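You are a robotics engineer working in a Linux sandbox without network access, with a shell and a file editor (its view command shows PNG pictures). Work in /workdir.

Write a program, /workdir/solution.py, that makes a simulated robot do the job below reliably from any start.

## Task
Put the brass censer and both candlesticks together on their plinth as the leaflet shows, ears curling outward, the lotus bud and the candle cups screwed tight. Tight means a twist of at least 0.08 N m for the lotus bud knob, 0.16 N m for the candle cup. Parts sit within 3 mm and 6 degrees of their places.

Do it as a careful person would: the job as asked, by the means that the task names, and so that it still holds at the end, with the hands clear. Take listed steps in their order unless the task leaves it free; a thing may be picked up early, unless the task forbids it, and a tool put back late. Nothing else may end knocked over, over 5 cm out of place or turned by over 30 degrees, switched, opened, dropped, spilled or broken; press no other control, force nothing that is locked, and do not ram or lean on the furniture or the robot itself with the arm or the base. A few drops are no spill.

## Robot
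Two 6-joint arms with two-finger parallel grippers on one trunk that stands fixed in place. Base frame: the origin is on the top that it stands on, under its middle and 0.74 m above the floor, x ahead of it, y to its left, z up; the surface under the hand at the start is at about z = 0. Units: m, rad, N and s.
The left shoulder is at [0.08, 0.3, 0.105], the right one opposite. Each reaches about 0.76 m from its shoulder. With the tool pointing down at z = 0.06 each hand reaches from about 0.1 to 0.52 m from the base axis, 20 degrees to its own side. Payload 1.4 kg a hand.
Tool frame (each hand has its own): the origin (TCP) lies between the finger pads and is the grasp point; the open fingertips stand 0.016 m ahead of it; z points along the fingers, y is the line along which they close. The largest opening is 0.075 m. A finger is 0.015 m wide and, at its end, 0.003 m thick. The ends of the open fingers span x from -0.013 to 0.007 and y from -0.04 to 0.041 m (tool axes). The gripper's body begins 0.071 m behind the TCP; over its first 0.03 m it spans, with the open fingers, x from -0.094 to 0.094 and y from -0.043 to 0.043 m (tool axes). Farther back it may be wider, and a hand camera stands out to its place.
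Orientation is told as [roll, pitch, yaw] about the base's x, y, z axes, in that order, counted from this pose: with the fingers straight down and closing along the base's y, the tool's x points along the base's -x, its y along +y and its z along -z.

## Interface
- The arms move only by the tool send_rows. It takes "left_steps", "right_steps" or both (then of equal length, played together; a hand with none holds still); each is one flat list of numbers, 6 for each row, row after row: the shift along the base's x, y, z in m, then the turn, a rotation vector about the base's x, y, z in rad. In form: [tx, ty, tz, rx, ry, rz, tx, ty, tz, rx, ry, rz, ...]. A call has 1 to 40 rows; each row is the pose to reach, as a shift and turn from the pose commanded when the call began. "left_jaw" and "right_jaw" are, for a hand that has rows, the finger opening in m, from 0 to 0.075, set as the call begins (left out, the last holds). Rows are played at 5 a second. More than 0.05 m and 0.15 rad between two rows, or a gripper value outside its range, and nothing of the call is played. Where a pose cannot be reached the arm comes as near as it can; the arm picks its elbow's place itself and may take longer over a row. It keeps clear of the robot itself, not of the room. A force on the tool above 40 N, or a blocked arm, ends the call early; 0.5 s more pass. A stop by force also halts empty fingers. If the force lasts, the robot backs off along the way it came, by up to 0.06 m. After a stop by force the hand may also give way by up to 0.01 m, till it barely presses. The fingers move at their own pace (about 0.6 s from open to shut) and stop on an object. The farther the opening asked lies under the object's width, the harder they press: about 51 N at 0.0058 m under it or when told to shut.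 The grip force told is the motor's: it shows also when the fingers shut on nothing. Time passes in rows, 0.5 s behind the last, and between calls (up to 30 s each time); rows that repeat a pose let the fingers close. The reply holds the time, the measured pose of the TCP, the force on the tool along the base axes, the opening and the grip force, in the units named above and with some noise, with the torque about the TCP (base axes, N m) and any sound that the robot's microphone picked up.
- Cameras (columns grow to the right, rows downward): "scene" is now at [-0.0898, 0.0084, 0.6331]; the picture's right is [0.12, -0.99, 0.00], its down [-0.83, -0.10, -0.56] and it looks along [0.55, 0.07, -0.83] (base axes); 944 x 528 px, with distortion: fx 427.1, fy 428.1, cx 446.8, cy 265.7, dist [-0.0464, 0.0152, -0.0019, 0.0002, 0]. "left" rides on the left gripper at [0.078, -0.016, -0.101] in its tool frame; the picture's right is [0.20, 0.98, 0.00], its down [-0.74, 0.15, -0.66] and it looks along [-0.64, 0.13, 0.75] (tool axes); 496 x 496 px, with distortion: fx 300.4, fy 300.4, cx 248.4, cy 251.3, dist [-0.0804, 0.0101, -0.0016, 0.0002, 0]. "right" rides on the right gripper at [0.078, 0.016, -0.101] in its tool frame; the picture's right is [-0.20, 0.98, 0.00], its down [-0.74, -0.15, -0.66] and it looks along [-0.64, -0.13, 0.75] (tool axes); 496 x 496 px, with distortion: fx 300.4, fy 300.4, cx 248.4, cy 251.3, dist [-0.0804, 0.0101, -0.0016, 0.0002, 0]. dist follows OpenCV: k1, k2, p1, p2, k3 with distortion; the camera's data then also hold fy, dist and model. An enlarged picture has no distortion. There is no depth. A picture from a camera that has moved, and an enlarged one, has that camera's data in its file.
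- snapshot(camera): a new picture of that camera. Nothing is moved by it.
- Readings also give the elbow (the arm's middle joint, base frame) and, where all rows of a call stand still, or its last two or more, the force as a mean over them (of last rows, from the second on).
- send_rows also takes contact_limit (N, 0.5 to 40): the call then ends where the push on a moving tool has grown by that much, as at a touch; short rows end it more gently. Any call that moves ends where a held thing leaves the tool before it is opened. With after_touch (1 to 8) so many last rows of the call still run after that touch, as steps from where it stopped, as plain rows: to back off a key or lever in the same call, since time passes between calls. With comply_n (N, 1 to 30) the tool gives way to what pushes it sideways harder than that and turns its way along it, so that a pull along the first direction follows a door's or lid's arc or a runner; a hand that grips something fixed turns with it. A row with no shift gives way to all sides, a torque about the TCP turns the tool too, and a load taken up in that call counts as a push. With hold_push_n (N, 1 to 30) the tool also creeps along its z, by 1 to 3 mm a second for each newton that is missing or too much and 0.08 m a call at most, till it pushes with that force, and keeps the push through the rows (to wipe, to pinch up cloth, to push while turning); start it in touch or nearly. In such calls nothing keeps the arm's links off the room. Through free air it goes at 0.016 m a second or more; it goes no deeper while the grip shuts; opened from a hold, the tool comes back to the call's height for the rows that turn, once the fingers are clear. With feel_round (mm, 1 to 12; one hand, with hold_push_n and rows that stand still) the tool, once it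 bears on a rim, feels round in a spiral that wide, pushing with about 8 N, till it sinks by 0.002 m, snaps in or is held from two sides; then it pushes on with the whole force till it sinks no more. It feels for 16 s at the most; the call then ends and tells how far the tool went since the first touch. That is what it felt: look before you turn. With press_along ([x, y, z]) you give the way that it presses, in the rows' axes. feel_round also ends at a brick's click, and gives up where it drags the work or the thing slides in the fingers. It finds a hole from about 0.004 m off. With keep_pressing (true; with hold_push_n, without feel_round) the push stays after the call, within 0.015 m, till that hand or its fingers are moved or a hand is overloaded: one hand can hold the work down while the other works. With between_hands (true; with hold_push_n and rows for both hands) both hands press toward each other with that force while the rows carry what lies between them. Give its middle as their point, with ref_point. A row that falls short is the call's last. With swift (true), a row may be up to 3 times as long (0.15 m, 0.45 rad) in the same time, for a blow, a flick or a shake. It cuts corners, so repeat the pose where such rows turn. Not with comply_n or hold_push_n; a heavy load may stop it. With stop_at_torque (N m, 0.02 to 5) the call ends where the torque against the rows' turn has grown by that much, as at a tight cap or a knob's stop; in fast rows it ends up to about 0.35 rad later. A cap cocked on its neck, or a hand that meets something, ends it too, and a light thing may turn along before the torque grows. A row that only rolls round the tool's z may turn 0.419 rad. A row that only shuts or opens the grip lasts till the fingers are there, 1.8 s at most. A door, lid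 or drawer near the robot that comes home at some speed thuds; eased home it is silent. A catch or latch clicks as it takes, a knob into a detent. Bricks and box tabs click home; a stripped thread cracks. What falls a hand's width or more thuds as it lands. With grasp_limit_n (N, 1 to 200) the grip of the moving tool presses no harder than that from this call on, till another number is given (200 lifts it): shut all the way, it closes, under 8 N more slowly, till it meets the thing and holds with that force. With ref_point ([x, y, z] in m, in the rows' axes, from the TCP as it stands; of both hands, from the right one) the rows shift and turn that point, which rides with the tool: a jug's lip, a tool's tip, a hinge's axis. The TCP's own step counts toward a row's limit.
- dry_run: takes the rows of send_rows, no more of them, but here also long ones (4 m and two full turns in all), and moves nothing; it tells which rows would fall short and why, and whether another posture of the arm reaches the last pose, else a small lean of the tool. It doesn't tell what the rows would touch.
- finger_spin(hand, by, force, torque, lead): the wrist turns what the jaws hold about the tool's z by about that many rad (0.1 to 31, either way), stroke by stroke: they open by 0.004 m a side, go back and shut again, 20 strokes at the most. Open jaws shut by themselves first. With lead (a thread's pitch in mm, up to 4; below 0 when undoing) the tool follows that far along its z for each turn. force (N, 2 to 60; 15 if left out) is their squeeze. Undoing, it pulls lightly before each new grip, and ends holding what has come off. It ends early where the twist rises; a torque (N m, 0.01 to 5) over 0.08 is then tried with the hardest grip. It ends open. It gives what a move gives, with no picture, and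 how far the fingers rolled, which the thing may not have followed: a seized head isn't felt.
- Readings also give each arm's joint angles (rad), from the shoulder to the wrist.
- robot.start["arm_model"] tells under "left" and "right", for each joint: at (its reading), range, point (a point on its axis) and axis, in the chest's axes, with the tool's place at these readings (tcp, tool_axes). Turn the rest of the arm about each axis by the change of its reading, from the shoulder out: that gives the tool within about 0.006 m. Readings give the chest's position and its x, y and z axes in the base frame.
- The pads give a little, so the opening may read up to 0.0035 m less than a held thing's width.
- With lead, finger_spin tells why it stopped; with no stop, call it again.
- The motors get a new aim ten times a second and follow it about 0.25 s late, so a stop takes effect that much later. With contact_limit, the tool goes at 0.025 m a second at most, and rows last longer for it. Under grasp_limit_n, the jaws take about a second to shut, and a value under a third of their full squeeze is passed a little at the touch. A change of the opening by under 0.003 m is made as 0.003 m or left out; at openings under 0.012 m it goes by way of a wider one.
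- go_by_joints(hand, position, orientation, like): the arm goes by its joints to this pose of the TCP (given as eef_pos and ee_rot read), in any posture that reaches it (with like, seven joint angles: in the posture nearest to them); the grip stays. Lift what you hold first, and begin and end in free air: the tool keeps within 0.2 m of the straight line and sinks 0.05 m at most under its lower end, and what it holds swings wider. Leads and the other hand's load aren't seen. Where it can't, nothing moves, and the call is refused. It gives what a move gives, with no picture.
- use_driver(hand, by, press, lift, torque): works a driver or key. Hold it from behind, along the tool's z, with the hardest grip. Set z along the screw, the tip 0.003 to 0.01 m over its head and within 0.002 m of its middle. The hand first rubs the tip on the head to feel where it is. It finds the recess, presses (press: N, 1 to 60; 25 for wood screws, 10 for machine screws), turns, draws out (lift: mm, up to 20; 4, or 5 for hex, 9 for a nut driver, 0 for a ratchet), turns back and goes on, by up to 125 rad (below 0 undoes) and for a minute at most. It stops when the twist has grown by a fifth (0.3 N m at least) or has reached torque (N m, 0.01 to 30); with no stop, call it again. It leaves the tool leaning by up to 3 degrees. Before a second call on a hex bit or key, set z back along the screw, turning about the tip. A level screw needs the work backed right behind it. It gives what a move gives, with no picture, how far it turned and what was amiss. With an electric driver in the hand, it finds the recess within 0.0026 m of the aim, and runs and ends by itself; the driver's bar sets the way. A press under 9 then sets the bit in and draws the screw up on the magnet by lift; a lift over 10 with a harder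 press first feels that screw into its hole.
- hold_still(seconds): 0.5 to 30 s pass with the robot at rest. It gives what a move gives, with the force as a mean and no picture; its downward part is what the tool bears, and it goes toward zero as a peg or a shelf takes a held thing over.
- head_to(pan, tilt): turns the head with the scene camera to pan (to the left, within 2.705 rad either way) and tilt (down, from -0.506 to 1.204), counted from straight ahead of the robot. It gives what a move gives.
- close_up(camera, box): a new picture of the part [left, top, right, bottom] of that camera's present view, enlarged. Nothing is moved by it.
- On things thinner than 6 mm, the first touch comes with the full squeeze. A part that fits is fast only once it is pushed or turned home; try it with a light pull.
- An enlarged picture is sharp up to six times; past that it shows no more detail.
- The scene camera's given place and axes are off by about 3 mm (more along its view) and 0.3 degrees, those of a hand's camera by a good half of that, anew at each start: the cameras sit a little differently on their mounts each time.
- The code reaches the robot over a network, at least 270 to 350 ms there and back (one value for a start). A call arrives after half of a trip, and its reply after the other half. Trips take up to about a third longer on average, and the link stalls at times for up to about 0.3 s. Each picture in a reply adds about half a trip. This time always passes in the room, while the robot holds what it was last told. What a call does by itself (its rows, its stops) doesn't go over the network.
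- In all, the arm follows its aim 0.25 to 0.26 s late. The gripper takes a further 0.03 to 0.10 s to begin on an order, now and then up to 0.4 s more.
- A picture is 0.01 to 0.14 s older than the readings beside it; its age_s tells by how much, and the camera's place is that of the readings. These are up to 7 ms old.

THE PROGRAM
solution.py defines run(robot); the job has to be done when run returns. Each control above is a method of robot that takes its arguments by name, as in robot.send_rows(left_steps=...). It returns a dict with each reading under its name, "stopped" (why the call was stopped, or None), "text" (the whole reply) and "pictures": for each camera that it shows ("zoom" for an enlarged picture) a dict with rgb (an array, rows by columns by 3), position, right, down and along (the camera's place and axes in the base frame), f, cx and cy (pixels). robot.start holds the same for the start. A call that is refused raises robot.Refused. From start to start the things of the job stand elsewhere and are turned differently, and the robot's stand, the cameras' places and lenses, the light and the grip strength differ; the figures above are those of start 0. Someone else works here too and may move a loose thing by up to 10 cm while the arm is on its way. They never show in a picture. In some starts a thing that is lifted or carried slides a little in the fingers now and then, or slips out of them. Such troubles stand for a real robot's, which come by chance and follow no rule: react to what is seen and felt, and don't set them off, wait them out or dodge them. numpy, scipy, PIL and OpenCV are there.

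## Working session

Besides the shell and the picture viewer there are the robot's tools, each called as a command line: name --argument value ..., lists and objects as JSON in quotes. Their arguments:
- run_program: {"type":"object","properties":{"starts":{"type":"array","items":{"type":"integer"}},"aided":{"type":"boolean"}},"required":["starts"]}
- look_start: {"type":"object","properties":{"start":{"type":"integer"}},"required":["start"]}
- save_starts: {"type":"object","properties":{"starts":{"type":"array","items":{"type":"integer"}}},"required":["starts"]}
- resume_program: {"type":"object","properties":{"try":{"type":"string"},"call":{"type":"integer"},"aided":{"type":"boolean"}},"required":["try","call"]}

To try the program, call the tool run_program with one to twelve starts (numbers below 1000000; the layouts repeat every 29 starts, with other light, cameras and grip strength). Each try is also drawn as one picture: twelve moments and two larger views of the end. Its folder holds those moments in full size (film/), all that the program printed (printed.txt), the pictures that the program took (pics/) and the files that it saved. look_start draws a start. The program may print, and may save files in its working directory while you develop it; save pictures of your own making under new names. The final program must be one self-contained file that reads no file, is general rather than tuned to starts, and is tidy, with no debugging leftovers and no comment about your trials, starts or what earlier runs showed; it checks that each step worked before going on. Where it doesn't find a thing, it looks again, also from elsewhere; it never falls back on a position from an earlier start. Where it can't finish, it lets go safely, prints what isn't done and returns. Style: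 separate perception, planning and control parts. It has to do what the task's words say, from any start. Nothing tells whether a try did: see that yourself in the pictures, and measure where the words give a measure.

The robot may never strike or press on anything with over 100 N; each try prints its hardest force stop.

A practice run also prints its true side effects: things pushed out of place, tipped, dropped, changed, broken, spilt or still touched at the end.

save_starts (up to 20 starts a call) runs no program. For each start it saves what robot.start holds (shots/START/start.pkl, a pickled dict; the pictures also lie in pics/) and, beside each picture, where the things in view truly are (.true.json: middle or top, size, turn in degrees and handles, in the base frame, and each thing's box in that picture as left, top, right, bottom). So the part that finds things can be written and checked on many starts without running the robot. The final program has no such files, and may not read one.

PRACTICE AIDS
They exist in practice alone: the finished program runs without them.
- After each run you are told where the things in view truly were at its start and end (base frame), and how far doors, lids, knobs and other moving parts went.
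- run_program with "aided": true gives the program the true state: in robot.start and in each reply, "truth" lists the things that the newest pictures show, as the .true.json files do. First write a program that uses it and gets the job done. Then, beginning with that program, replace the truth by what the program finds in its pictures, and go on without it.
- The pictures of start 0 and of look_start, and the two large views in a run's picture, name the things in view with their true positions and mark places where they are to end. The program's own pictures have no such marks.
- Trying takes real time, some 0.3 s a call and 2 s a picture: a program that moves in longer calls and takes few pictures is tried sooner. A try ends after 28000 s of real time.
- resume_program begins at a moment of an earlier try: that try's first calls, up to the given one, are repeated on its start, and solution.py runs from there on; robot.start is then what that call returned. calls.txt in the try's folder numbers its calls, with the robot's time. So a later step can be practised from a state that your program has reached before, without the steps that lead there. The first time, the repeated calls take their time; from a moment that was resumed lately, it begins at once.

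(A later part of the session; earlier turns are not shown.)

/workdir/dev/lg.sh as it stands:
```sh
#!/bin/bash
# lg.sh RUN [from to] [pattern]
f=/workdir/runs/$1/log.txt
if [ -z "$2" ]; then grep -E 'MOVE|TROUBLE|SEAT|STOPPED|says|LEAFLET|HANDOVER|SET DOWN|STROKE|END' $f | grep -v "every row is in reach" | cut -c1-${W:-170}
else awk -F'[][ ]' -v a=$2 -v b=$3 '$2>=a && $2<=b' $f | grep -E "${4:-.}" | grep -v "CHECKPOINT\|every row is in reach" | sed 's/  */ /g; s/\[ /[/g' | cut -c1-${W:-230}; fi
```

```bash
cd /workdir && W=220 dev/lg.sh 027_start24 505 722 | grep -v "settle\|scan\|CHECK" | head -90
```

```text
[505 901s] inspect s bud [1.3 0.3 0.1 -0.2 0.4 0.1] 0.77 72:0.79,141:0.82,111:0.69 ERR[-0.8 0.5 0.6] | stack [1.3 0.1 -0. -0. -0. 0. ] 0.81 86:0.87,84:0.88,71:0.65 cam[0.1 -0.1 0.2] cam[-0.3 -0. -0. ]
[505 901s] inspect s bud [1.5 0.2 0.1 -0.2 0.5 0.3] 0.77 74:0.79,140:0.82,111:0.69 ERR[-0.5 0.5 0.6] | stack [1.4 0.1 -0. -0. -0. 0. ] 0.80 86:0.86,85:0.88,72:0.64 cam[0.1 -0.1 0.3] cam[-0.3 0. -0. ]
[505 901s] SEAT lotus bud [0.2 0.1 0.5] 0.5
[505 901s] MOVE censer ear [0.335 0.044 0.005] right 0 45 1.3 (True, array([0.308, 0.23 , 0.095]))
[513 915s] locate r ear [2.5 -0.6 -0.8 0.1 -1.4 -1.3] 0.79 136:0.85,125:0.73 ERR[0.5 0. -2.3] cam[-0. -0. 0.9]
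[513 915s] locate r ear [1. -0.4 -0.8 0.2 -0.4 1.9] 0.81 130:0.82,133:0.79 ERR[0. 0.1 -2.3] cam[0.2 0.1 1. ]
[517 921s] at grasp [-1. -0.8 -0. 0.1 0.1 -0.1]
[518 923s] shut 0.0073 56.3
[519 925s] lifted [0.2 -0.5 -1.9 -0.3 -0.1 0.2] 0.0073
[521 925s] grip r ear [0.5 -1. 1.5 -1.5 -0.1 -0.4] 0.72 57:0.77,69:0.68 ERR[0.1 0.6 -0.3] cam[0.2 -0. 0.2]
[523 925s] tenon [[0.79, 0.86, 0.11], [1.0, 0.99, 0.01]]
[527 933s] watch left [-0.13 0.14 0.11]
[531 937s] TROUBLE SVD did not converge
[534 943s] TROUBLE SVD did not converge
[538 943s] plinth linth [4. 3.3 -0. -0. 0. 0.1] 0.89 140:0.88,108:0.89,116:0.89 ERR[-1. 0.3 3.5]
[547 956s] TROUBLE SVD did not converge
[551 956s] plinth linth [4.5 2.9 -0. -0. 0. 0.1] 0.89 124:0.88,88:0.89,82:0.89 ERR[-0.5 -0.1 3.5]
[560 970s] TROUBLE SVD did not converge
[564 970s] plinth linth [4.5 2.8 -0. -0. 0. 0.1] 0.88 126:0.88,88:0.89,80:0.88 ERR[-0.5 -0.2 3.5]
[573 983s] TROUBLE SVD did not converge
[577 983s] plinth linth [4.5 2.9 -0. -0. 0. 0.1] 0.88 124:0.88,87:0.89,81:0.88 ERR[-0.5 -0.1 3.5]
[586 997s] TROUBLE SVD did not converge
[590 997s] plinth linth [4.6 2.9 -0. -0. 0. 0.1] 0.89 126:0.88,89:0.89,80:0.89 ERR[-0.4 -0.1 3.5]
[599 1011s] TROUBLE SVD did not converge
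[603 1011s] plinth linth [4.6 3. -0. -0. 0. 0.1] 0.89 125:0.88,87:0.89,80:0.89 ERR[-0.4 -0. 3.5]
[609 1021s] SET DOWN [0.17 0. 0. ]
[615 1030s] grip r ear [0.2 -0.1 0. -0. -0.1 -0.1] 0.67 46:0.67 ERR[-0.6 0.9 -2.7] cam[0. 0. 0.]
[615 1030s] grip r ear [0.9 0.9 4. 1.1 -0.8 -0.2] 0.84 45:0.84 ERR[-0.4 1.1 1. ] cam[0. 0. 0.]
[615 1030s] grip r ear [0.4 0.2 1.7 0.1 -0.2 -0.2] 0.60 59:0.60 ERR[-0.5 1. -6.1] cam[0. 0. 0.]
[615 1030s] grip r ear [0.6 0.5 1.7 0.7 -0.6 -0.1] 0.87 45:0.87 ERR[-2. -1.5 0.1] cam[0. 0. 0.]
[615 1030s] grip r ear [0.5 -0.2 1.5 -0.4 -0.3 -0.2] 0.74 70:0.74 ERR[-3.6 -4.2 -3.5] cam[0. 0. 0.]
[615 1030s] grip r ear [0.9 -0.5 3. 0.3 -1. -0.1] 0.77 53:0.77 ERR[-0.1 1.1 -3.5] cam[0. 0. 0.]
[615 1030s] grip r ear [0.5 -0.9 1.7 -0.5 -0.5 -0.2] 0.86 44:0.86 ERR[1.2 3.5 -1.6] cam[0. 0. 0.]
[615 1030s] grip r ear [0.6 0.6 -1.2 0.8 -0.8 -0.1] 0.77 61:0.77 ERR[-3.5 -3.9 -1.5] cam[0. 0. 0.]
[615 1030s] grip r ear [0.3 0.2 0.1 0.3 -0.3 -0.2] 0.87 44:0.87 ERR[-0.6 0.9 1.5] cam[0. 0. 0.]
[615 1030s] grip r ear [0.1 0.2 -1. 0.8 -0.2 0.3] 0.83 58:0.83 ERR[-5.9 -8.3 -2.2] cam[0. 0. 0.]
[615 1030s] grip r ear [0.1 -2.7 -0.7 -1. -0.2 -0.2] 0.59 55:0.59 ERR[-1.1 -1.6 -4.9] cam[0. 0. 0.]
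[615 1030s] grip r ear [0.1 -2.9 -3.9 -2.7 0.3 -0.5] 0.84 46:0.84 ERR[1.7 3.9 -5.7] cam[0. 0. 0.]
[615 1030s] doubt [(12, 0.86, 0.04), (20, 0.86, 0.0)] True 3.4
[616 1035s] home [1.6 -1.9 1.3 -0.2 0.1 -0.3] [0.1, 0.7, 4.3]
[621 1040s] locate r ear [-3.1 -4.1 0.2 -0. -0.1 -2.5] 0.24 53:0.14,158:0.28 cam[4.1 -2.7 -0.2]
[621 1040s] locate r ear [-0.9 -5. -0.4 0. 0. -0.3] 0.28 45:0.21,156:0.30 cam[-1.9 1.7 1.5]
[621 1040s] locate r ear [4.8 5.7 -0.8 0.1 0. 1.1] 0.25 71:0.21,139:0.27 cam[-3.4 2.8 4.3]
[621 1040s] locate r ear [-1. -4.3 -0.7 0.1 0. 1. ] 0.28 45:0.23,154:0.29 cam[-2. 2.2 3.4]
[621 1040s] locate r ear [5.3 4.4 -0.7 0. 0.1 -2. ] 0.22 69:0.21,140:0.23 cam[-3.2 3.4 3.9]
[621 1040s] locate r ear [-1.8 -3.9 -0.8 0. -0. -0.1] 0.28 47:0.20,132:0.31 cam[-1.7 1.9 4. ]
[621 1040s] locate r ear [6.1 4.8 -0.7 0. 0.1 -1. ] 0.20 71:0.17,138:0.21 cam[-3.6 3.2 3.4]
[621 1040s] TROUBLE the censer ear is not where it was
[628 1052s] plinth linth [4.6 3.1 -0. -0. 0. 0.1] 0.89 125:0.89,85:0.89,77:0.89 ERR[-0.4 0.1 3.5]
[631 1056s] blob scene [0.152 -0.027 0.02 ] 0.041 ('censer ear', array([0.1781, 0.0103, 0.0042]), 0.85, 66)
[635 1063s] MOVE censer ear [0.292 0.05 0.005] left 0 15 1.6 (True, array([0.308, 0.23 , 0.095]))
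[641 1073s] locate r ear [-1.5 -0.6 -0.4 -0.5 0.7 -2.3] 0.73 77:0.64,164:0.76 ERR[-0.8 0.5 -1.1] cam[-1. 0.1 -0.5]
[641 1073s] locate r ear [-2. 0.2 0. 0.2 1. 1.9] 0.71 76:0.60,159:0.76 ERR[-0.8 0.7 -0.8] cam[-0.5 0.5 -0.5]
[641 1073s] locate r ear [0.9 -0.8 -1. -0.6 -0.8 -5.6] 0.56 79:0.57,171:0.56 ERR[0.2 0.5 -1.7] cam[-1.7 0.5 -0.3]
[641 1073s] locate r ear [-2.8 0.6 0.3 0.3 0.8 8.5] 0.66 76:0.59,144:0.70 ERR[-0.7 0.7 -0.6] cam[-0.5 0.7 -0.7]
[641 1073s] locate r ear [1.1 0.6 -0.7 0.2 -0.8 1. ] 0.41 86:0.39,184:0.42 ERR[2.6 1.2 -1.5] cam[-1.1 -0.3 -0.1]
[641 1073s] locate r ear [-2.1 1.6 -0.6 1.2 1.5 0.4] 0.37 72:0.44,119:0.33 ERR[-1.8 1.8 -1.5] cam[-2.2 0.7 -1.1]
[641 1073s] locate r ear [1.6 0.6 -1. -0.2 -0.7 -2.1] 0.43 83:0.37,163:0.46 ERR[2.9 1.6 -1.8] cam[-1.3 -0.1 -0.1]
[644 1078s] at grasp [-0.1 -0. 0.3 0.1 0.1 0.1]
[645 1080s] shut 0.0073 56.1
[646 1082s] lifted [0.2 -0.3 -1.4 0.2 0.2 -0.1] 0.0073
[648 1082s] grip r ear [0.7 0.8 2.2 -0. -0.5 -0.1] 0.73 29:0.79,65:0.71 ERR[-0.4 2.2 0.4] cam[0.4 1.1 0.6]
[650 1082s] tenon [[0.82, 0.97, 0.02], [1.0, 0.93, 0.07]]
[656 1094s] watch right [-0.08 -0.11 0.06]
[660 1102s] grip r ear [0.5 0.3 0.3 1.2 0. -0. ] 0.75 36:0.88,49:0.56,54:0.83 ERR[0.5 -0.1 0.1] | stack [-0.6 0.4 -0. -0. -0. -1.9] 0.73 183:0.68,110:0.73,175:0.78 cam[0.4 -0.2 -0.2] cam[-0.8 -1. -0.1]
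[665 1107s] grip r ear [-0.1 -0.2 -0.2 -0.1 0. -0. ] 0.66 10:0.89,26:0.41,29:0.80 ERR[0.1 0. 0.5] | stack [-1.4 0.3 -0.1 -0. 0. -1.1] 0.77 116:0.77,125:0.76,142:0.79 cam[-0.3 -0.1 -0.2] cam[0.1 -0.1 0.1]
[665 1107s] grip r ear [-0. -0.2 -0. 0. -0.1 -0.1] 0.67 10:0.89,25:0.42,29:0.80 ERR[0.1 -0. 0.6] | stack [-1.4 0.3 -0.1 0. 0. -1. ] 0.78 117:0.78,125:0.78,141:0.79 cam[-0.3 -0. -0.2] cam[0.1 -0.2 0.1]
[665 1107s] grip r ear [-0.4 -0.5 1.9 -0.7 0.3 0.2] 0.63 10:0.89,28:0.40,33:0.75 ERR[0.1 0.1 -2.3] | stack [-1.4 0.3 -0.1 -0. 0. -1. ] 0.78 119:0.77,127:0.77,138:0.79 cam[-0.3 0. -0.2] cam[0.2 -0.1 0. ]
[665 1107s] grip r ear [-0.1 -2.7 -0.8 -2.1 0.3 0.1] 0.55 26:0.46,42:0.61 ERR[0.4 -1.7 -0.5] | stack [-1.4 0.3 -0.1 0. 0. -1. ] 0.77 117:0.77,124:0.76,140:0.79 cam[-0.3 -0.1 -0.3] cam[0.2 -0.1 0.1]
[665 1107s] grip r ear [-0.8 3.5 2. 2.5 0.5 0.1] 0.57 10:0.83,30:0.37,26:0.71 ERR[-0.1 0.8 -2.7] | stack [-1.4 0.2 -0.1 -0. 0. -1.1] 0.77 113:0.78,128:0.75,141:0.78 cam[-0.3 0.1 -0.1] cam[0.1 -0.1 0. ]
[665 1107s] grip r ear [-0.6 2. 2.5 -0.1 0.5 0.1] 0.55 23:0.44,43:0.60 ERR[0.1 -0.2 -5.5] | stack [-1.4 0.3 -0.1 -0. 0. -1. ] 0.77 116:0.77,126:0.77,139:0.79 cam[-0.4 0.1 -0.1] cam[0.2 -0.2 0.1]
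[665 1107s] grip r ear [-0.5 1.5 -2.8 0.9 0.4 -0.1] 0.63 25:0.45,32:0.78 ERR[0.1 -1.1 1.3] | stack [-1.4 0.3 -0.1 0. 0. -1. ] 0.78 116:0.77,124:0.78,141:0.79 cam[-0.4 -0. -0.2] cam[0.2 -0.2 0.1]
[665 1107s] grip r ear [-0.1 2.7 0.2 5. 0.1 -0.1] 0.63 28:0.44,29:0.82 ERR[0.2 -0.2 0.8] | stack [-1.4 0.3 -0.1 0. 0. -1. ] 0.78 117:0.78,125:0.77,141:0.79 cam[-0.3 -0.1 -0.2] cam[0.1 -0.2 0.2]
[665 1107s] grip r ear [-0.5 0.2 -3.7 5. 0.6 -0.1] 0.40 37:0.27,18:0.68 ERR[-0.1 2.5 3. ] | stack [-1.4 0.3 -0.1 0. 0. -0.9] 0.78 117:0.78,126:0.77,143:0.79 cam[-0.3 -0.2 -0.3] cam[0.1 -0.2 0.1]
[665 1107s] grip r ear [-0.7 2.3 1.7 7.2 0.7 0.6] 0.50 10:0.86,36:0.26,18:0.79 ERR[-0. 1.4 2.3] | stack [-1.4 0.3 -0.1 -0. 0. -1.1] 0.77 116:0.77,126:0.75,138:0.79 cam[-0.3 -0.1 -0.2] cam[0.2 -0.1 0.1]
[665 1107s] grip r ear [-0.3 -1. -2.9 2.3 0.3 -0. ] 0.31 11:0.33,41:0.26,22:0.38 ERR[-0.3 7.1 4.3] | stack [-1.4 0.3 -0.1 0. 0. -1.1] 0.78 113:0.78,125:0.77,142:0.80 cam[-0.2 -0.2 -0.3] cam[0.1 -0.2 0.2]
[665 1107s] grip r ear [-0.4 0.9 -4.8 5.2 0.4 -0. ] 0.57 31:0.37,27:0.79 ERR[0.1 -0.5 1.5] | stack [-1.4 0.3 -0.1 0. 0. -0.9] 0.77 120:0.77,124:0.75,140:0.79 cam[-0.3 -0.2 -0.3] cam[0.2 -0.2 0.1]
[665 1107s] doubt [(16, 0.56, 0.0), (16, 0.55, 0.0)] False 0.3
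[665 1107s] miss [1.5 -0.2 3.9 0.1 -0.1 1. ] 0.0073
[669 1113s] grip r ear [-0.1 -0.3 -0.1 -0.4 0.2 0. ] 0.57 31:0.34,27:0.84 ERR[-0.1 -0. 0.5] | stack [-0.7 -0.2 -0. 0. 0. -0.5] 0.79 118:0.80,127:0.74,142:0.83 cam[-0. 0. -0.1] cam[-0.3 -0.1 -0. ]
[669 1113s] grip r ear [-0.2 -0.2 0.8 0.9 0.3 0.1] 0.55 31:0.33,28:0.80 ERR[0. -0.7 1.4] | stack [-0.7 -0.2 -0. 0. 0. -0.6] 0.79 117:0.81,126:0.73,145:0.82 cam[-0. 0.1 -0.1] cam[-0.3 -0.1 -0.1]
[669 1113s] grip r ear [-0.4 -0.5 1. -0.7 0.4 0.2] 0.57 30:0.32,33:0.80 ERR[-0.1 0.1 -2.9] | stack [-0.7 -0.2 -0. 0. 0. -0.5] 0.79 118:0.80,128:0.73,142:0.83 cam[-0. 0.1 -0.1] cam[-0.3 -0.1 -0. ]
[669 1113s] grip r ear [-0.2 0.6 -0.5 2.3 0.4 -0.2] 0.35 10:0.34,20:0.38,19:0.32 ERR[-0.3 8. 4. ] | stack [-0.7 -0.2 -0. 0. 0. -0.5] 0.79 117:0.80,123:0.74,140:0.82 cam[-0. 0. -0.1] cam[-0.3 -0.1 -0. ]
[669 1113s] grip r ear [-0.5 2.5 0.1 1. 0.5 -0. ] 0.57 32:0.35,29:0.82 ERR[-0.1 -1. 1.6] | stack [-0.7 -0.2 -0. 0. 0. -0.5] 0.79 117:0.80,128:0.73,139:0.82 cam[-0.1 0.1 -0.1] cam[-0.2 -0.2 -0. ]
[669 1113s] grip r ear [-0.5 0.9 1.7 -0.8 0.5 0.1] 0.58 29:0.34,33:0.79 ERR[-0.2 0. -3. ] | stack [-0.7 -0.2 -0. 0. 0. -0.5] 0.79 117:0.80,129:0.73,142:0.83 cam[-0.1 0.2 -0.1] cam[-0.3 -0.2 -0. ]
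[669 1113s] grip r ear [-0.7 1.7 -1.1 -0.8 0.5 0. ] 0.64 38:0.64 ERR[-0.1 -3.2 3.6] | stack [-0.7 -0.2 -0. 0. 0. -0.5] 0.79 117:0.80,128:0.73,141:0.82 cam[-0.1 0.2 -0.1] cam[-0.2 -0.2 -0. ]
[669 1113s] grip r ear [-0.3 1. 1.1 2. 0.5 -0.1] 0.45 31:0.39,15:0.57 ERR[-0.2 7.5 12.2] | stack [-0.7 -0.2 -0. 0. 0. -0.5] 0.78 117:0.80,127:0.74,144:0.81 cam[-0. 0.1 -0.1] cam[-0.3 -0.1 -0. ]
[669 1113s] grip r ear [-0.3 0.4 -3.3 5.1 0.7 -0.1] 0.73 16:0.73 ERR[0.1 2.8 3.6] | stack [-0.7 -0.2 -0. 0. 0. -0.5] 0.79 117:0.80,129:0.73,142:0.83 cam[0. -0. -0.2] cam[-0.3 -0.1 -0. ]
[669 1113s] grip r ear [-0.8 5.2 -1.1 9. 0.8 0. ] 0.54 29:0.36,26:0.74 ERR[-0.2 0. 0.2] | stack [-0.8 -0.2 -0. 0. 0. -0.6] 0.79 118:0.80,127:0.73,142:0.82 cam[-0. 0.1 -0.1] cam[-0.3 -0.1 -0.1]
[669 1113s] grip r ear [0. 1.3 0.4 -2.4 0.1 0.1] 0.56 21:0.38,41:0.64 ERR[0.2 -1.3 -1.1] | stack [-0.7 -0.2 -0. 0. 0. -0.5] 0.79 117:0.80,128:0.73,140:0.82 cam[-0.1 0.2 -0.1] cam[-0.3 -0.2 0. ]
```

```bash
cd /workdir && cat src/70_look.py
```

```text
# =============================================================================
# Control: keeping an eye on things
# =============================================================================

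class Lookout:
    """Takes pictures and keeps the scene up to date from them.

    puzzles are where brass was seen but no part made out. unseen weighs the places to be searched.
    """

    TOUR = ((0.35, 0.41, 0.23, -0.55, 0.75, -0.3), (0.41, 0.36, 0.24, -0.75, 0.63, 0.65),
            (0.3, 0.33, 0.22, -0.44, 0.78, -0.35), (0.35, 0.29, 0.25, -0.91, 0.78, -0.35),
            (0.36, 0.27, 0.21, -0.48, 0.36, -0.27), (0.37, 0.25, 0.26, -0.35, 0.49, 0.53),
            (0.3, 0.16, 0.22, -0.9, 0.55, 0.24), (0.24, 0.08, 0.21, -0.54, 0.68, -0.71),
            (0.26, 0.06, 0.23, -0.09, 0.73, 0.16), (0.4, 0.02, 0.21, -0.44, 0.52, 0.18),
            (0.42, 0.13, 0.26, 0.23, 0.6, -0.38), (0.36, 0.17, 0.21, 0.1, 0.48, 0.24))
    HEAD_TOUR = (0.4, 0.75), (-0.4, 0.75), (0, 0.6), (0, 0.95)
    HEAD_SEARCH = (0, 1.05), (0.9, 1.0), (-0.9, 1.0)
    LOOKS = 18
    PLACES = np.array([place for place in level_grid((-0.01, 0.64), (-0.81, 0.82), 0.03, 0.03).reshape(-1, 3)
                       if 0.1 < np.hypot(place[0] - 0.06, abs(place[1]) - 0.3) < 0.6 and norm(place) > 0.1])

    def __init__(self, driver, scene, mover, rng):
        self.driver, self.scene, self.mover, self.rng = driver, scene, mover, rng
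        self.puzzles, self.unseen = [], np.ones(len(self.PLACES))

    def blockers(self, without=()):
        bodies = self.scene.things() + self.mover.bodies("left") + self.mover.bodies("right")
        return [body for body in bodies if body not in without]

    # --- Getting to know the robot and the table

    def survey(self):
        """Calibrates the arms and cameras, and finds all things."""
        views = self.calibrate()
        leaflet = find_leaflet(self.driver.rig.landmarks, self.rng)
        self.scene.fixtures += [leaflet] if leaflet else []
        self.search()
        if not self.scene.plinth.part:
            raise Trouble("the plinth is nowhere to be seen")
        self.level(views)
        self.measure_plinth(self.scene.plinth.part)
        self.scene.note_table()

    def calibrate(self):
        """Takes overlapping pictures with all cameras and adjusts the rig to them; returns the views."""
        driver, views = self.driver, []
        for side, arm in driver.arms.items():
            place = driver.pose(side)[:2, 3]
            driver.swing(side, [arm.backward(tool_pose([*place, *way[:1]], 0, way[1])) for way in ((0.165, 0.15), (0.23, 0.6))])
            driver.relax(side)
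            self.mover.travel(side, parked(arm))
        views += [driver.turn_head(*direction) for direction in self.HEAD_TOUR]
        views.append(driver.close_up("scene", np.array([[0.55, 0.25, 0.1], [0.55, -0.25, 0.1]]), 0.05))
        for side, arm in driver.arms.items():
            for x, y, z, heading, tilt, roll in self.TOUR:
                tool = tool_pose([x, y * arm.sign, z], heading * arm.sign, tilt) @ turn(2, roll * arm.sign)
                self.mover.travel(side, arm.backward(tool))
                views.append(driver.snapshot(side))
            self.mover.travel(side, parked(arm))
        fitting = driver.rig.calibrate(views)
        log("cal", fitting)  #D
        if np.median(fitting) < 15:
            raise Trouble("the pictures show too little to calibrate the arms")
        return views

    def level(self, views):
        """Lays the calibrated frame's z = 0 on the table, as the standing parts show it from several sides."""
        points, spreads, masks = [], [], [past_fingers(view) for view in views]
        for part in [part for part in self.scene.loose if lean_of(part.pose) < DEG]:
            seeing = [view for view, mask in zip(views, masks) if view.inside(pixels := view.pixels(part.box)).all()
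                      and mask[tuple(pixels.astype(int).T[::-1])].all()]
            seeing = [views[0]] + sorted(seeing, key=lambda view: -view.scale_at(part.middle))[:4]
            probe = Body(part.shape, part.pose, spread(4, 4, 5, 0.3, 0.3, 3))
            fit_bodies([probe], seeing, self.scene.things([part]), reach=6 * MM)
            if probe.support > SURE - 0.1:
                points.append(probe.pose[:3, 3])
                spreads.append(np.hypot(probe.doubt[2, 2] ** 0.5, 0.4 * MM))
        change = table_plane(np.reshape(points, (-1, 3)), np.array(spreads))
        log("level", mm(difference(change, np.eye(4))), "rest", (apply(change, np.reshape(points, (-1, 3)))[:, 2] / MM).round(1), (np.array(spreads) / MM).round(1))  #D
        self.driver.rig.move_frame(change)
        eye = self.driver.wide_view("scene").eye
        for body in self.scene.things():
            height, ray = body.pose[2, 3] * (lean_of(body.pose) > DEG), apply(change, body.pose[:3, 3]) - eye
            body.pose = make_pose(body.pose[:3, :3], eye + ray * (height - eye[2]) / ray[2])

    def measure_plinth(self, plinth):
        self.face(plinth.middle, 150)
        views = [self.driver.close_up("scene", apply(plinth.pose, [[x, 0, PLINTH_TOP]]), 0.085) for x in (-0.125, 0, 0.125)]
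        plinth.pose, plinth.doubt = standing(*plinth.pose[:2, 3], 0, yaw_of(plinth.pose)), spread(5, 5, 0.15, 0.03, 0.03, 2)
        self.fit([plinth], [view for view in views if view], [self.scene.plinth.part], 9 * MM, "plinth")
        plinth.pose = standing(*plinth.pose[:2, 3], 0, yaw_of(plinth.pose))

    # --- Finding things

    def search(self):
        """Looks until all is found: from the head, and then with an arm posed to show what was hidden."""
        boards = [body for body in self.scene.fixtures if body.shape.look == "paper"]
        self.unseen[:] = ~hidden(self.driver.wide_view("scene").eye, self.PLACES, boards)
        for side in SIDES:
            self.mover.park(side)
        for attempt in range(self.LOOKS):
            if self.scene.plinth.part and not self.scene.missing():
                break
            if attempt < len(self.HEAD_SEARCH):
                self.scan(self.driver.turn_head(*self.HEAD_SEARCH[attempt]))
            elif attempt == len(self.HEAD_SEARCH):
                self.check_seats()
            else:
                with contextlib.suppress(Trouble):
                    self.look_from_elsewhere()

    def look_from_elsewhere(self):
        driver, lookouts = self.driver, {}
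        for side, arm in driver.arms.items():
            own = (self.PLACES[:, 1] * arm.sign > -0.05) & (self.unseen > 0.02 * self.unseen.max())
            if own.any():
                lookouts[side] = best_lookout(arm, driver.wide_view(side), driver.rig.mounts[side],
                                              driver.wide_view("scene").eye, self.PLACES[own], self.unseen[own],
                                              self.scene, self.rng)
        side = max(lookouts, key=lambda side: lookouts[side][0])
        log("  lookout", side, round(lookouts[side][0], 1), "of", self.unseen.sum().round(1), lookouts[side][2].round(2))  #D
        self.mover.park(OTHER[side])
        self.mover.travel(side, lookouts[side][1], WIDE_OPEN)
        self.review(side, lookouts[side][2], 200)

    def review(self, side, point, border=130):
        """Looks around a point from the head and from a hand. Returns whether anything has changed."""
        view = self.face(point, border) or self.driver.snapshot("scene")
        return self.scan(view) | self.scan(self.driver.snapshot(side))

    def scan(self, view):
        """Forgets the parts that a wide view shows to be gone, and notes new ones. Returns whether there were any."""
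        scene = self.scene
        if not scene.plinth.part:
            scene.plinth.part = find_plinth(view, self.blockers())
        before = [part for part in scene.things() if part.shape.holds]
        shares = dict(zip(before, brass_shown(view, before, self.blockers(before))))
        log("  scan", view.camera, [(p.shape.name[-4:], round(float(a), 2), round(float(b), 2), round(float(c), 2)) for p, (a, b, c) in shares.items() if a > 0.3 and b < 0.75])  #D
        keep("scan", view, bodies=[(b.shape.name, b.pose) for b in scene.things()], qs=dict(self.driver.q))  #D
        for part, (shown, _, bare) in shares.items():
            if shown > 0.35 and bare > 0.5 and (view.camera == "scene" or well_seen(view, part.middle[None], [])[0]):
                scene.forget(part)
        if scene.missing():
            self.unseen[well_seen(view, self.PLACES, self.blockers(scene.things()))] *= 0.15
            self.unseen[well_seen(view, self.PLACES, self.blockers())] *= 0.3
        tried = [] if scene.missing() else list(self.puzzles)
        while blobs := [(place, radius) for place, radius in brass_blobs(view, self.blockers())
                        if all(norm(place - other) > 0.012 for other in tried)]:
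            tried.append(blobs[0][0])
            part = self.examine(view.camera, *blobs[0])
            if not part:
                self.note_puzzle(blobs[0][0])
                continue
            scene.loose.append(part)
            scene.fixtures += post_under(part)
            if scene.shortage(part.shape) < 0:
                twins = [twin for twin in scene.loose if twin.shape is part.shape]
                unseen = [twin for twin in twins if twin in shares and shares[twin][0] <= 0.35]
                for twin in unseen or [min(twins, key=lambda twin: twin.support)]:
                    scene.forget(twin)
        return set(before) != {part for part in scene.things() if part.shape.holds}

    def note_puzzle(self, place):
        if all(norm(place - other) > 0.02 for other in self.puzzles):
            self.unseen[norm(self.PLACES - place) < 0.04] += 3
        self.puzzles.append(place)

    def examine(self, camera, place, radius):
        """The part that a patch of brass is: standing as usual, or else a missing one that has fallen."""
        view, known, plinth = self.driver.close_up(camera, place[None], radius + 0.035), self.blockers(), self.scene.plinth.part
        if view is None:
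            return None
        part = identify(view, place, radius, [(shape, rest) for shape in PARTS for rest in usual_rests(shape)], known)
        if not part and self.scene.table is not None:
            on_plinth = plinth.shape.distance(apply(inverse(plinth.pose), place[None]))[0] < 0.01
            part = identify(view, place, radius, [(shape, shift(z=height) @ rest) for shape in self.scene.missing()
                                                  for rest in shape.rests for height in (0, PLINTH_TOP)[:1 + on_plinth]], known)
        log("  blob", camera, place.round(3), round(radius, 3), part and (part.shape.name, part.pose[:3, 3].round(4), round(part.support, 2), round(lean_of(part.pose) / DEG)))  #D
        keep("blob", view, place=place, radius=radius, bodies=[(b.shape.name, b.pose) for b in self.scene.things()], qs=dict(self.driver.q), post=[(part.shape.name, part.pose)] if part else [])  #D
        return part

    def check_plinth(self):
        """Finds the plinth anew; if it has been moved, all that is on it goes along."""
        known = self.scene.plinth.part
        found = find_plinth(self.face(known.middle, 150) or self.driver.snapshot("scene"), self.blockers([known]))
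        if found:
            offset = inverse(known.pose) @ found.pose
            found.pose = found.pose @ turn(2, np.pi * (offset[0, 0] < 0))
            self.measure_plinth(found)
            if found.support > LIKELY and norm(difference(found.pose, known.pose) * [1, 1, 0, 0, 0, 0.15]) > 3 * MM:
                self.scene.carry(self.scene.plinth, found.pose @ inverse(known.pose))

    def check_seats(self):
        """Looks whether missing parts are in or on their seats."""
        for seat in self.scene.seats if self.scene.table is not None else ():
            if not seat.part and seat.base.part and self.scene.shortage(seat.shape) > 0:
                heights = {0.0, seat.thread, min(seat.entry, 0.02)}
                parts = [Body(seat.shape, seat.raised(height), spread(3, 3, 1.5, 4, 4, 4)) for height in heights]
                views = self.zooms(np.concatenate([part.box for part in parts]))
                for part in parts:
                    self.fit([part], views, tag="seat")
                part = max(parts, key=lambda part: part.support)
                if part.support > SURE and brass_shown(views[0], [part], [])[0][1] > 0.7:
                    self.settle(seat, part)

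    def settle(self, seat, part):
        """Notes a part as seated if it is, and else as loose."""
        self.scene.forget(part)
        self.scene.fill(seat if seat.base and seat.takes(part) else Seat(part.shape), part)

    # --- Measuring things

    def face(self, point, border=70):
        """Turns the head to a point unless that is well in view; returns the new view, if any."""
        view = self.driver.wide_view("scene")
        if view.inside(view.pixels(point), border):
            return None
        way = point - view.eye
        return self.driver.turn_head(np.arctan2(way[1], way[0]), min(1.2, np.arctan2(-way[2], norm(way[:2]))))

    def zooms(self, points, border=0.009):
        """Enlarged pictures of points, from the head and from each hand that has them before its camera."""
        middle = points.mean(0)
        self.face(middle)
        cameras = [side for side in SIDES if norm(self.driver.pose(side)[:3, 3] - middle) < 0.6]
        views = [self.driver.close_up(camera, points, border) for camera in ["scene", *cameras]]
        return [view for view in views if view]

    def watch(self, seat, part, side, tools):
        """Poses the idle arm to show a part at its seat from the side, clear of the other at all its tool poses."""
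        driver, idle, arm = self.driver, OTHER[side], self.driver.arms[side]
        busy = [robot_bodies(side, arm.frames(q, arm.true_links), driver.width(side))
                for q in [*arm.solve(np.array(tools)), driver.q[side]] if np.isfinite(q).all()]
        guide, members = self.guide(seat)
        posture = best_watch(driver.arms[idle], driver.wide_view(idle), driver.rig.mounts[idle], driver.width(idle),
                             [part, guide], self.scene.things([seat.part, *members]),
                             apply(tools[0], driver.rig.mounts[side][:3, 3]), busy, self.scene.floor(), self.rng)
        log("  watch", idle, None if posture is None else (driver.arms[idle].forward(posture)[:3, 3] - seat.pose[:3, 3]).round(2))  #D
        if posture is not None:
            with contextlib.suppress(Trouble):
                self.mover.travel(idle, posture)

    def fit(self, bodies, views, without=(), reach=4 * MM, tag=""):
        prior = [(b.shape if b.shape.name == "stack" else b.shape.name, b.pose, b.doubt) for b in bodies]  #D
        fitted = fit_bodies(bodies, views, self.blockers([*bodies, *without]), reach)
        log_fit(self, tag, bodies, views, fitted, prior, without, reach)  #D
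        return fitted

    def locate(self, part):
        """Measures a loose part, and with it the hand that is about to take it."""
        upright = lean_of(part.pose) < 1.5 * DEG and abs(part.pose[2, 3]) < 3 * MM
        tilt = 0.2 if upright else 2 if part.shape is EAR else 5
        views, centre, fits = self.zooms(part.box), shift(*apply(part.pose, part.shape.centre)), []
        for yaw in 0, -7, 7, -14, 14, -21, 21:
            probe = Body(part.shape, centre @ turn(2, yaw * DEG) @ inverse(centre) @ part.pose,
                         spread(3, 3, 0.5 if upright else 1.2, tilt, tilt, 4))
            fitted = self.fit([probe], views, [part], 9 * MM, "locate")
            fits.append((probe.support + 0.02 * (not yaw), probe.pose, fitted))
            if probe.support > SURE + 0.1 or (upright and not part.shape.period):
                break
        part.support, part.pose, views = max(fits, key=lambda fit: fit[0])
        if part.support < LIKELY:
            self.scene.forget(part)
            raise Trouble(f"the {part.shape.name} is not where it was")
        self.driver.adopt(views)

    def guide(self, seat):
        """What a seat is on, as one body with its origin at the seat's mouth, and the parts that this is made of."""
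        on_plinth = seat.base is self.scene.plinth
        parts = [seat.base.part] if on_plinth else [p for p in self.scene.stack(seat.base) if p is not seat.part]
        guide = merged(parts, seat.raised(seat.entry))
        guide.doubt = spread(0.6, 0.6, 0.15, 0.03, 0.03, 0.15) if on_plinth else spread(1, 1, 0.2, 0.1, 0.1, 1)
        return guide, parts

    def around(self, seat):
        """Points around the mouth of a seat; on the plinth they take in an end of it."""
        length, width = {STAND: (0.175, 0.05), FOOT: (0.05, 0.05)}.get(seat.shape, (0.03, 0.03))
        return apply(seat.raised(seat.entry - 0.02), [(x, y, 0) for x in (-length, length) for y in (-width, width)])

    def sight_grip(self, seat, border):
        """Finds the gripped part in new pictures: as before, unless they clearly show it to have slid or swung."""
        grip = self.scene.grip
        part, tool = grip.part, self.driver.pose(grip.side)
        part.pose = tool @ grip.pose
        views = self.zooms(np.r_[part.box, self.around(seat)] if seat else part.box, border)
        self.mover.check(grip.side)
        guide, members = self.guide(seat) if seat else (None, [])
        cover = Cover(part.shape, views, self.blockers([part]))

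        def sight(body):
            bodies = [body] + ([copy.copy(guide)] if seat else [])
            return Sighting(bodies, self.fit(bodies, views, [part] + members, tag="grip"), cover, part.pose)

        first = sight(as_before(grip, tool))
        if first.sure:
            return first, False
        best = max(map(sight, as_slid(grip, tool, cover)), key=lambda sighting: sighting.merit * sighting.clear)
        slid = best.clear and best.merit > first.merit + 0.1 * first.outline + 2
        log("   doubt", [(round(s.outline), round(float(s.brass), 2), round(float(s.astray), 2)) for s in (first, best)], slid, round(best.moved / MM, 1))  #D
        return (best if slid else first), slid

    def measure_grip(self, seat=None):
        """Measures how the gripped part sits in the hand, and with it the seat that it is near.

        Away from a seat, pictures that show nothing clear leave it as it was.
        """
        grip = self.scene.grip
        for border in 0.009, 0.035, 0.009:
            sighting, slid = self.sight_grip(seat, border)
            near = sighting.moved < 5 * MM
            if sighting.clear or (seat and sighting.possible):
                self.driver.adopt(sighting.views)
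                grip.part.pose = sighting.part.pose
                grip.pose = inverse(self.driver.pose(grip.side)) @ grip.part.pose
                self.driver.load_point[grip.side] = apply(grip.pose, grip.part.shape.centre)
                if slid or sighting.outline > grip.anchored_by:
                    grip.anchor, grip.anchored_by = (grip.pose, sighting.outline) if near else (None, 0)
                for guide in sighting.guides:
                    self.note_guide(seat, guide)
            if sighting.possible and near:
                return
        if seat and not sighting.possible:
            raise Trouble(f"the {grip.part.shape.name} cannot be made out in the hand")

    def block_hangs(self, grip):
        """Whether the tenon of a lifted ear is seen to be still in wood."""
        tenon = Body(TENON, self.driver.pose(grip.side) @ grip.pose)
        hands = [body for body in self.blockers() if body.shape.look == "robot"]
        shares = np.array([brass_shown(view, [tenon], hands)[0] for view in self.zooms(tenon.box)])
        log("  tenon", shares.round(2).tolist())  #D
        return shares[:, 0] @ shares[:, 2] > 0.6 * max(shares[:, 0].sum(), 0.3)

    def sight_offered(self, side):
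        """The gripped part as the other hand sees it."""
        part = self.scene.grip.part
        probe = Body(part.shape, part.pose, spread(1.5, 1.5, 1.5, 0.5, 0.5, 0.5))
        view = self.driver.close_up(side, part.box, 0.009)
        views = self.fit([probe], [view] if view else [], [part], 6 * MM, "offered")
        if probe.support < LIKELY:
            raise Trouble(f"the {side} hand does not see the {part.shape.name}")
        self.driver.adopt(views)
        return probe

    def note_guide(self, seat, guide):
        """Shifts and turns what a seat is on to where it was seen."""
        if guide.support < LIKELY - 0.15:
            raise Trouble(f"the {seat.base.shape.name} is not where it was")
        mouth = seat.raised(seat.entry)
        self.scene.carry(seat.base, standing(*guide.pose[:2, 3], mouth[2, 3], yaw_of(guide.pose)) @ inverse(mouth))

    def inspect(self, seat):
        """Measures how a part sits in its seat: as it should, unless another pose fits the pictures clearly better."""
        part = seat.part
        guide, members = self.guide(seat)
        views = self.zooms(np.r_[part.box, self.around(seat)])
        tilt = 0.2 if seat.base is self.scene.plinth else 1.0
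        tries = []
        for doubt in spread(1, 1, 1.5 if seat.twist else 0.3, tilt, tilt, 2), spread(2, 2, 2, 2, 2, 3):
            bodies = [Body(part.shape, part.pose, doubt), copy.copy(guide)]
            tries.append((bodies, self.fit(bodies, views, [part] + members, tag="inspect")))
        (probe, guide), views = max(tries, key=lambda fit: fit[0][0].support + 0.04 * (fit is tries[0]))
        if probe.support < LIKELY + 0.03:
            self.scene.forget(part)
            raise Trouble(f"the {part.shape.name} is not seen in its seat")
        self.note_guide(seat, guide)
        self.driver.adopt(views)
        part.pose = probe.pose
        log("  SEAT", part.shape.name, (np.array(seat.error(part)) / [MM, MM, DEG]).round(1), round(lean_of(part.pose) / DEG, 1))  #D
        self.settle(seat, part)
        if not seat.part:
            raise Trouble(f"the {part.shape.name} does not sit right")
```

```bash
cd /workdir && cat dev/ofl.py && cat dev/rec.py && ls runs/027_start24 | head -30 && sed -n 525,535p runs/027_start24/calls.txt | cut -c1-200
```

```text
import sys,glob,pickle,time,json,os,functools
sys.path.insert(0,"/workdir/dev")
for f in sorted(glob.glob('/workdir/src/[0-8]*.py')): exec(compile(open(f).read(),f,'exec'))
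from off import load
np.set_printoptions(precision=4,suppress=True,linewidth=220)
_REC=None
def log(*a): print('  LOG',*a)
def keep(*a,**k): pass
def log_fit(*a,**k): pass
def checkpoint_(*a): pass
class Recorder: pass
_src=open('/workdir/dev/rec.py').read(); exec(_src[_src.index('import io'):_src.index('_view_of=')])
def loadall(f):
    o=[]
    with open(f,'rb') as h:
        while True:
            try: o.append(pickle.load(h))
            except (EOFError,pickle.UnpicklingError): return o
def rundir(r):
    return r if '/' in r else sorted(glob.glob(f'/workdir/runs/{r}'))[-1]
@functools.cache
def recs(run): return loadall(rundir(run)+'/rec.pkl')
@functools.cache
def picfiles(run):
    run=rundir(run); rec=recs(run); fs=sorted(glob.glob(run+'/pics/*.png'),key=lambda f:int(os.path.basename(f).split('_')[0]))
    fs=[f for f in fs if not os.path.basename(f).startswith('000_')]; M={};k=0
    for r in rec:
        if r['npic'] and k<len(fs): M[r['n']]=fs[k]
        k+=r['npic']
    return M
@functools.cache
def gains(run):
    return {c:white_balance(View(load(rundir(run)+f'/pics/000_{c}.png'),c)) for c in('scene','left','right')}
def view_at(run,n,camera,pose):
    v=View(load(picfiles(run)[n]),camera,pose); v.rgb=cv2.transform(v.rgb,np.diag(gains(run)[camera])); v.n=n; return v
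@functools.cache
def records(run): return loadall(rundir(run)+'/views.pkl')
def kept(run,n):
    k=[k for k in records(run) if k['tag']!='fit' and k['n']==n][0]; v=view_at(run,n,k['camera'],k['pose']); v.info=k; return v
def shapes(): return {s.name:s for s in list(PARTS)+[PLINTH,EAR_POST,POST]}
def fits(run,what=None): return [k for k in records(run) if k['tag']=='fit' and (what is None or k['what'] in what)]
def shape_of(n): return shapes()[n] if isinstance(n,str) else Shape('stack',[Piece(*p) for p in n])
def setup(run,k):
    S=shapes(); V=[view_at(run,*v) for v in k['views']]; B=[Body(shape_of(n),p,c) for n,p,c in k['prior']]
    for b,h in zip(B,k.get('hands',[])): b.hand=h
    O=[Body(S[n],p) for n,p in k['others'] if n in S]
    for s in SIDES: O+=robot_bodies(s,k['frames'][s],k['widths'][s])
    return B,V,O
def replay(run,k):
    B,V,O=setup(run,k)
    for v,d in zip(V,k.get('doubts',[])): v.doubt=d
    V=fit_bodies(B,V,O,k['reach']); return B,V,O,fit_bodies.found
def upright(v,im=None):
    im=v.rgb if im is None else im
    return im if v.camera=='scene' else im[::-1,::-1]
def label(im,t):
    im=np.ascontiguousarray(im); cv2.putText(im,str(t),(4,16),0,0.5,(0,255,0),2); return im
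def overlay(v,bodies,found=None,vi=0,crop=False,size=400,gam=0.75):
    P=np.concatenate([v.pixels(b.box) for b in bodies]); lo=np.clip(P.min(0)-8,0,v.size); hi=np.clip(P.max(0)+8,0,v.size)
    if not crop: lo,hi=np.zeros(2),v.size
    s=size/max((hi-lo).max(),10); im=cv2.warpAffine(v.rgb,np.array([[s,0,-lo[0]*s],[0,s,-lo[1]*s]]),(size,int((hi-lo)[1]*s)),flags=cv2.INTER_CUBIC); im=(255*(im/255.)**gam).astype(np.uint8)
    for bi,b in enumerate(bodies):
        if found is not None:
            if (vi,bi) not in found: continue
            o,t,_=found[vi,bi]
        else: o=Outline(v,b); t=np.ones(len(o))
        for u,k in zip(v.pixels(apply(b.pose,o.points)),t): cv2.circle(im,tuple(int(a) for a in (u-lo)*s*16),14,(0,255,0) if k>0.5 else (255,0,0),-1,cv2.LINE_AA,4)
    return np.ascontiguousarray(upright(v,im))
def wire(v,bodies,im=None,col=(0,255,0)):
    im=np.ascontiguousarray((255*(v.rgb/255.)**0.7).astype(np.uint8)) if im is None else im
    for b in bodies:
        for o,P in hulls_of(v,b):
            if len(P)>2: cv2.polylines(im,[np.round(P*16).astype(np.int32)],True,col,1,cv2.LINE_AA,4)
    return im
def sheet(ims,W=450,cols=3,out='/tmp/m.png'):
    ims=[cv2.resize(im,None,fx=W/im.shape[1],fy=W/im.shape[1],interpolation=cv2.INTER_AREA) for im in ims]; rows=[]
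    for i in range(0,len(ims),cols):
        r=ims[i:i+cols]; H=max(x.shape[0] for x in r); row=np.hstack([np.pad(x,((0,H-x.shape[0]),(0,0),(0,0))) for x in r]); rows.append(np.pad(row,((0,0),(0,W*cols-row.shape[1]+3),(0,0))))
    cv2.imwrite(out,np.vstack(rows)[...,::-1])
def raw(run,n):
    f=picfiles(run)[n]; im=cv2.imread(f)[...,::-1]; r=[r for r in recs(run) if r['n']==n][0]
    if r['args'].get('camera') in SIDES: im=im[::-1,::-1]
    return im
def show_fit(run,k,size=400,crop=False):
    B,V,O,found=replay(run,k); return [label(overlay(v,B,found,i,crop,size),f"{k['what']} {v.n} "+' '.join(f'{b.support:.2f}' for b in B)) for i,v in enumerate(V)]
import pickle, time, traceback
np.set_printoptions(precision=4,suppress=True,linewidth=200)
_LOG=open('log.txt','w')
_REC=None
def log(*a): print(f'[{_REC.n if _REC else 0} {_REC.clock if _REC else 0:.0f}s]',*a,file=_LOG,flush=True)
class Recorder:
    def __init__(s,robot):
        global _REC; _REC=s
        s._r=robot; s.start=robot.start; s.Refused=robot.Refused; s.n=0; s.f=open('rec.pkl','wb'); s.truth=robot.start.get('truth'); s.clock=0
    def __getattr__(s,name):
        def f(**k):
            r=getattr(s._r,name)(**k); s.n+=1; s.clock=r.get('clock',s.clock)
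            if r.get('truth'): s.truth=r['truth']
            pickle.dump(dict(n=s.n,name=name,args=k,reply={a:b for a,b in r.items() if a!='pictures'},npic=len(r['pictures'])),s.f); s.f.flush()
            extra=[l for l in r['text'].split('\n') if not l.startswith(('left_','right_','chest','clock','head pan','truth')) and 'joints allow' not in l]
            if r['stopped'] or (extra and name not in('snapshot','close_up')): log(name,'STOPPED' if r['stopped'] else 'says',r['stopped'],extra)
            return r
        return f
_VF=open('views.pkl','wb')
def keep(tag,view,**k):
    pickle.dump(dict(tag=tag,n=getattr(view,'n',_REC.n),camera=view.camera,pose=view.pose,q=view.q,lag=view.lag,**k),_VF); _VF.flush()
import io
_SHAPES=lambda:{s.name:s for s in list(PARTS)+[PLINTH,EAR_POST,POST]}
class _P(pickle.Pickler):
    def persistent_id(s,o):
        if isinstance(o,Shape) and o.name in _SHAPES(): return ('shape',o.name)
        if isinstance(o,Recorder): return ('robot',)
        if isinstance(o,Hold):
            for sh in PARTS:
                if o in sh.holds: return ('hold',sh.name,sh.holds.index(o))
        if isinstance(o,View): return ('none',)
        if isinstance(o,np.ndarray) and o.ndim==3 and o.dtype==np.uint8: return ('img',o.shape)
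class _U(pickle.Unpickler):
    def find_class(s,m,n): return globals()[n] if m=='solution_x' else super().find_class(m,n)
    def persistent_load(s,p): return _SHAPES()[p[1]] if p[0]=='shape' else _SHAPES()[p[1]].holds[p[2]] if p[0]=='hold' else _REC if p[0]=='robot' else np.zeros(p[1],np.uint8) if p[0]=='img' else None
def checkpoint(o,tag=''):
    import sys,types
    m=sys.modules.setdefault('solution_x',types.ModuleType('solution_x'))
    for k,c in list(globals().items()):
        if isinstance(c,type) and c.__module__==__name__ or isinstance(c,type) and c.__module__=='solution_x': c.__module__='solution_x'; setattr(m,k,c)
    log('CHECKPOINT',_REC.n,tag); f=open(f'ck_{_REC.n}.pkl','wb'); _P(f).dump(o); f.close()
def restore(run,n):
    import glob
    o=_U(open(glob.glob(f'/workdir/runs/{run}')[0]+f'/ck_{n}.pkl','rb')).load(); return o
def mm(step): return (np.array(step)/np.repeat([MM,DEG],3)).round(1)

_view_of=Driver.view_of
def _vo(s,picture,camera):
    v=_view_of(s,picture,camera); v.n=_REC.n; return v
Driver.view_of=_vo
def truth_error(b):
    c=[np.array(t['centre']) for t in _REC.truth or [] if b.shape.name in t['name']]
    if not c: return ''
    e=min((b.middle-p for p in c),key=norm)
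    return f'ERR{(e/MM).round(1)}' if norm(e)<0.03 else ''
def log_fit(L,tag,bodies,views,fitted,prior,without,reach):
    d=L.driver; found=fit_bodies.found
    pri=[(([(p.corners,p.look,p.give,p.round) for p in n.pieces] if not isinstance(n,str) else n),p,c) for n,p,c in prior]
    pickle.dump(dict(tag='fit',what=tag,n=_REC.n,views=[(v.n,v.camera,v.pose) for v in views],doubts=[v.doubt for v in views],hands=[b.hand for b in bodies],prior=pri,post=[b.pose for b in bodies],support=[b.support for b in bodies],reach=reach,
        others=[(b.shape.name,b.pose) for b in L.blockers([*bodies,*without]) if b.shape.look!='robot'],frames={s:d.frames(s) for s in SIDES},widths={s:d.width(s) for s in SIDES},gains=d.rig.gains),_VF); _VF.flush()
    def S(a): return np.array2string(a,separator=' ',max_line_width=200).replace('  ',' ').replace('  ',' ')
    log('  ',tag,' | '.join(f"{b.shape.name[-5:]} {S(mm(difference(b.pose,p[1])))} {b.support:.2f} "+','.join(f'{len(found[k][0])}:{found[k][1].mean():.2f}' for k in found if k[1]==i)+' '+truth_error(b) for i,(b,p) in enumerate(zip(bodies,prior))),
        *[f'cam{S(mm(difference(w.pose,v.pose))[:3])}' for v,w in zip(views,fitted) if v.camera!='scene'])
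def after_survey(job):
    sc=job.scene; checkpoint(job,'survey')
    L=[b for b in sc.fixtures if b.shape.name=='leaflet']
    log('LEAFLET',[(b.pose[:3,3].round(3),round(yaw_of(b.pose)/DEG),b.shape.low.round(3),b.shape.high.round(3)) for b in L],'MISSING',[s.name for s in sc.missing()])
    if L and _REC.truth:
        P=apply(L[0].pose,L[0].shape.corners); job.lookout.face(P.mean(0),200); keep('leaflet',job.driver.close_up('scene',P,0.0))
calls.txt
ck_113.pkl
ck_129.pkl
ck_154.pkl
ck_167.pkl
ck_190.pkl
ck_204.pkl
ck_227.pkl
ck_241.pkl
ck_264.pkl
ck_278.pkl
ck_311.pkl
ck_325.pkl
ck_352.pkl
ck_354.pkl
ck_505.pkl
ck_523.pkl
ck_531.pkl
ck_534.pkl
ck_547.pkl
ck_560.pkl
ck_573.pkl
ck_586.pkl
ck_599.pkl
ck_621.pkl
ck_650.pkl
ck_677.pkl
ck_692.pkl
film
film.png
525 930.0 s snapshot
526 930.5 s snapshot
527 933.1 s send_rows
528 937.4 s send_rows
529 937.7 s close_up
530 938.2 s close_up
531 938.7 s close_up
532 942.8 s send_rows
533 943.1 s snapshot
534 943.7 s snapshot
535 944.2 s snapshot
```

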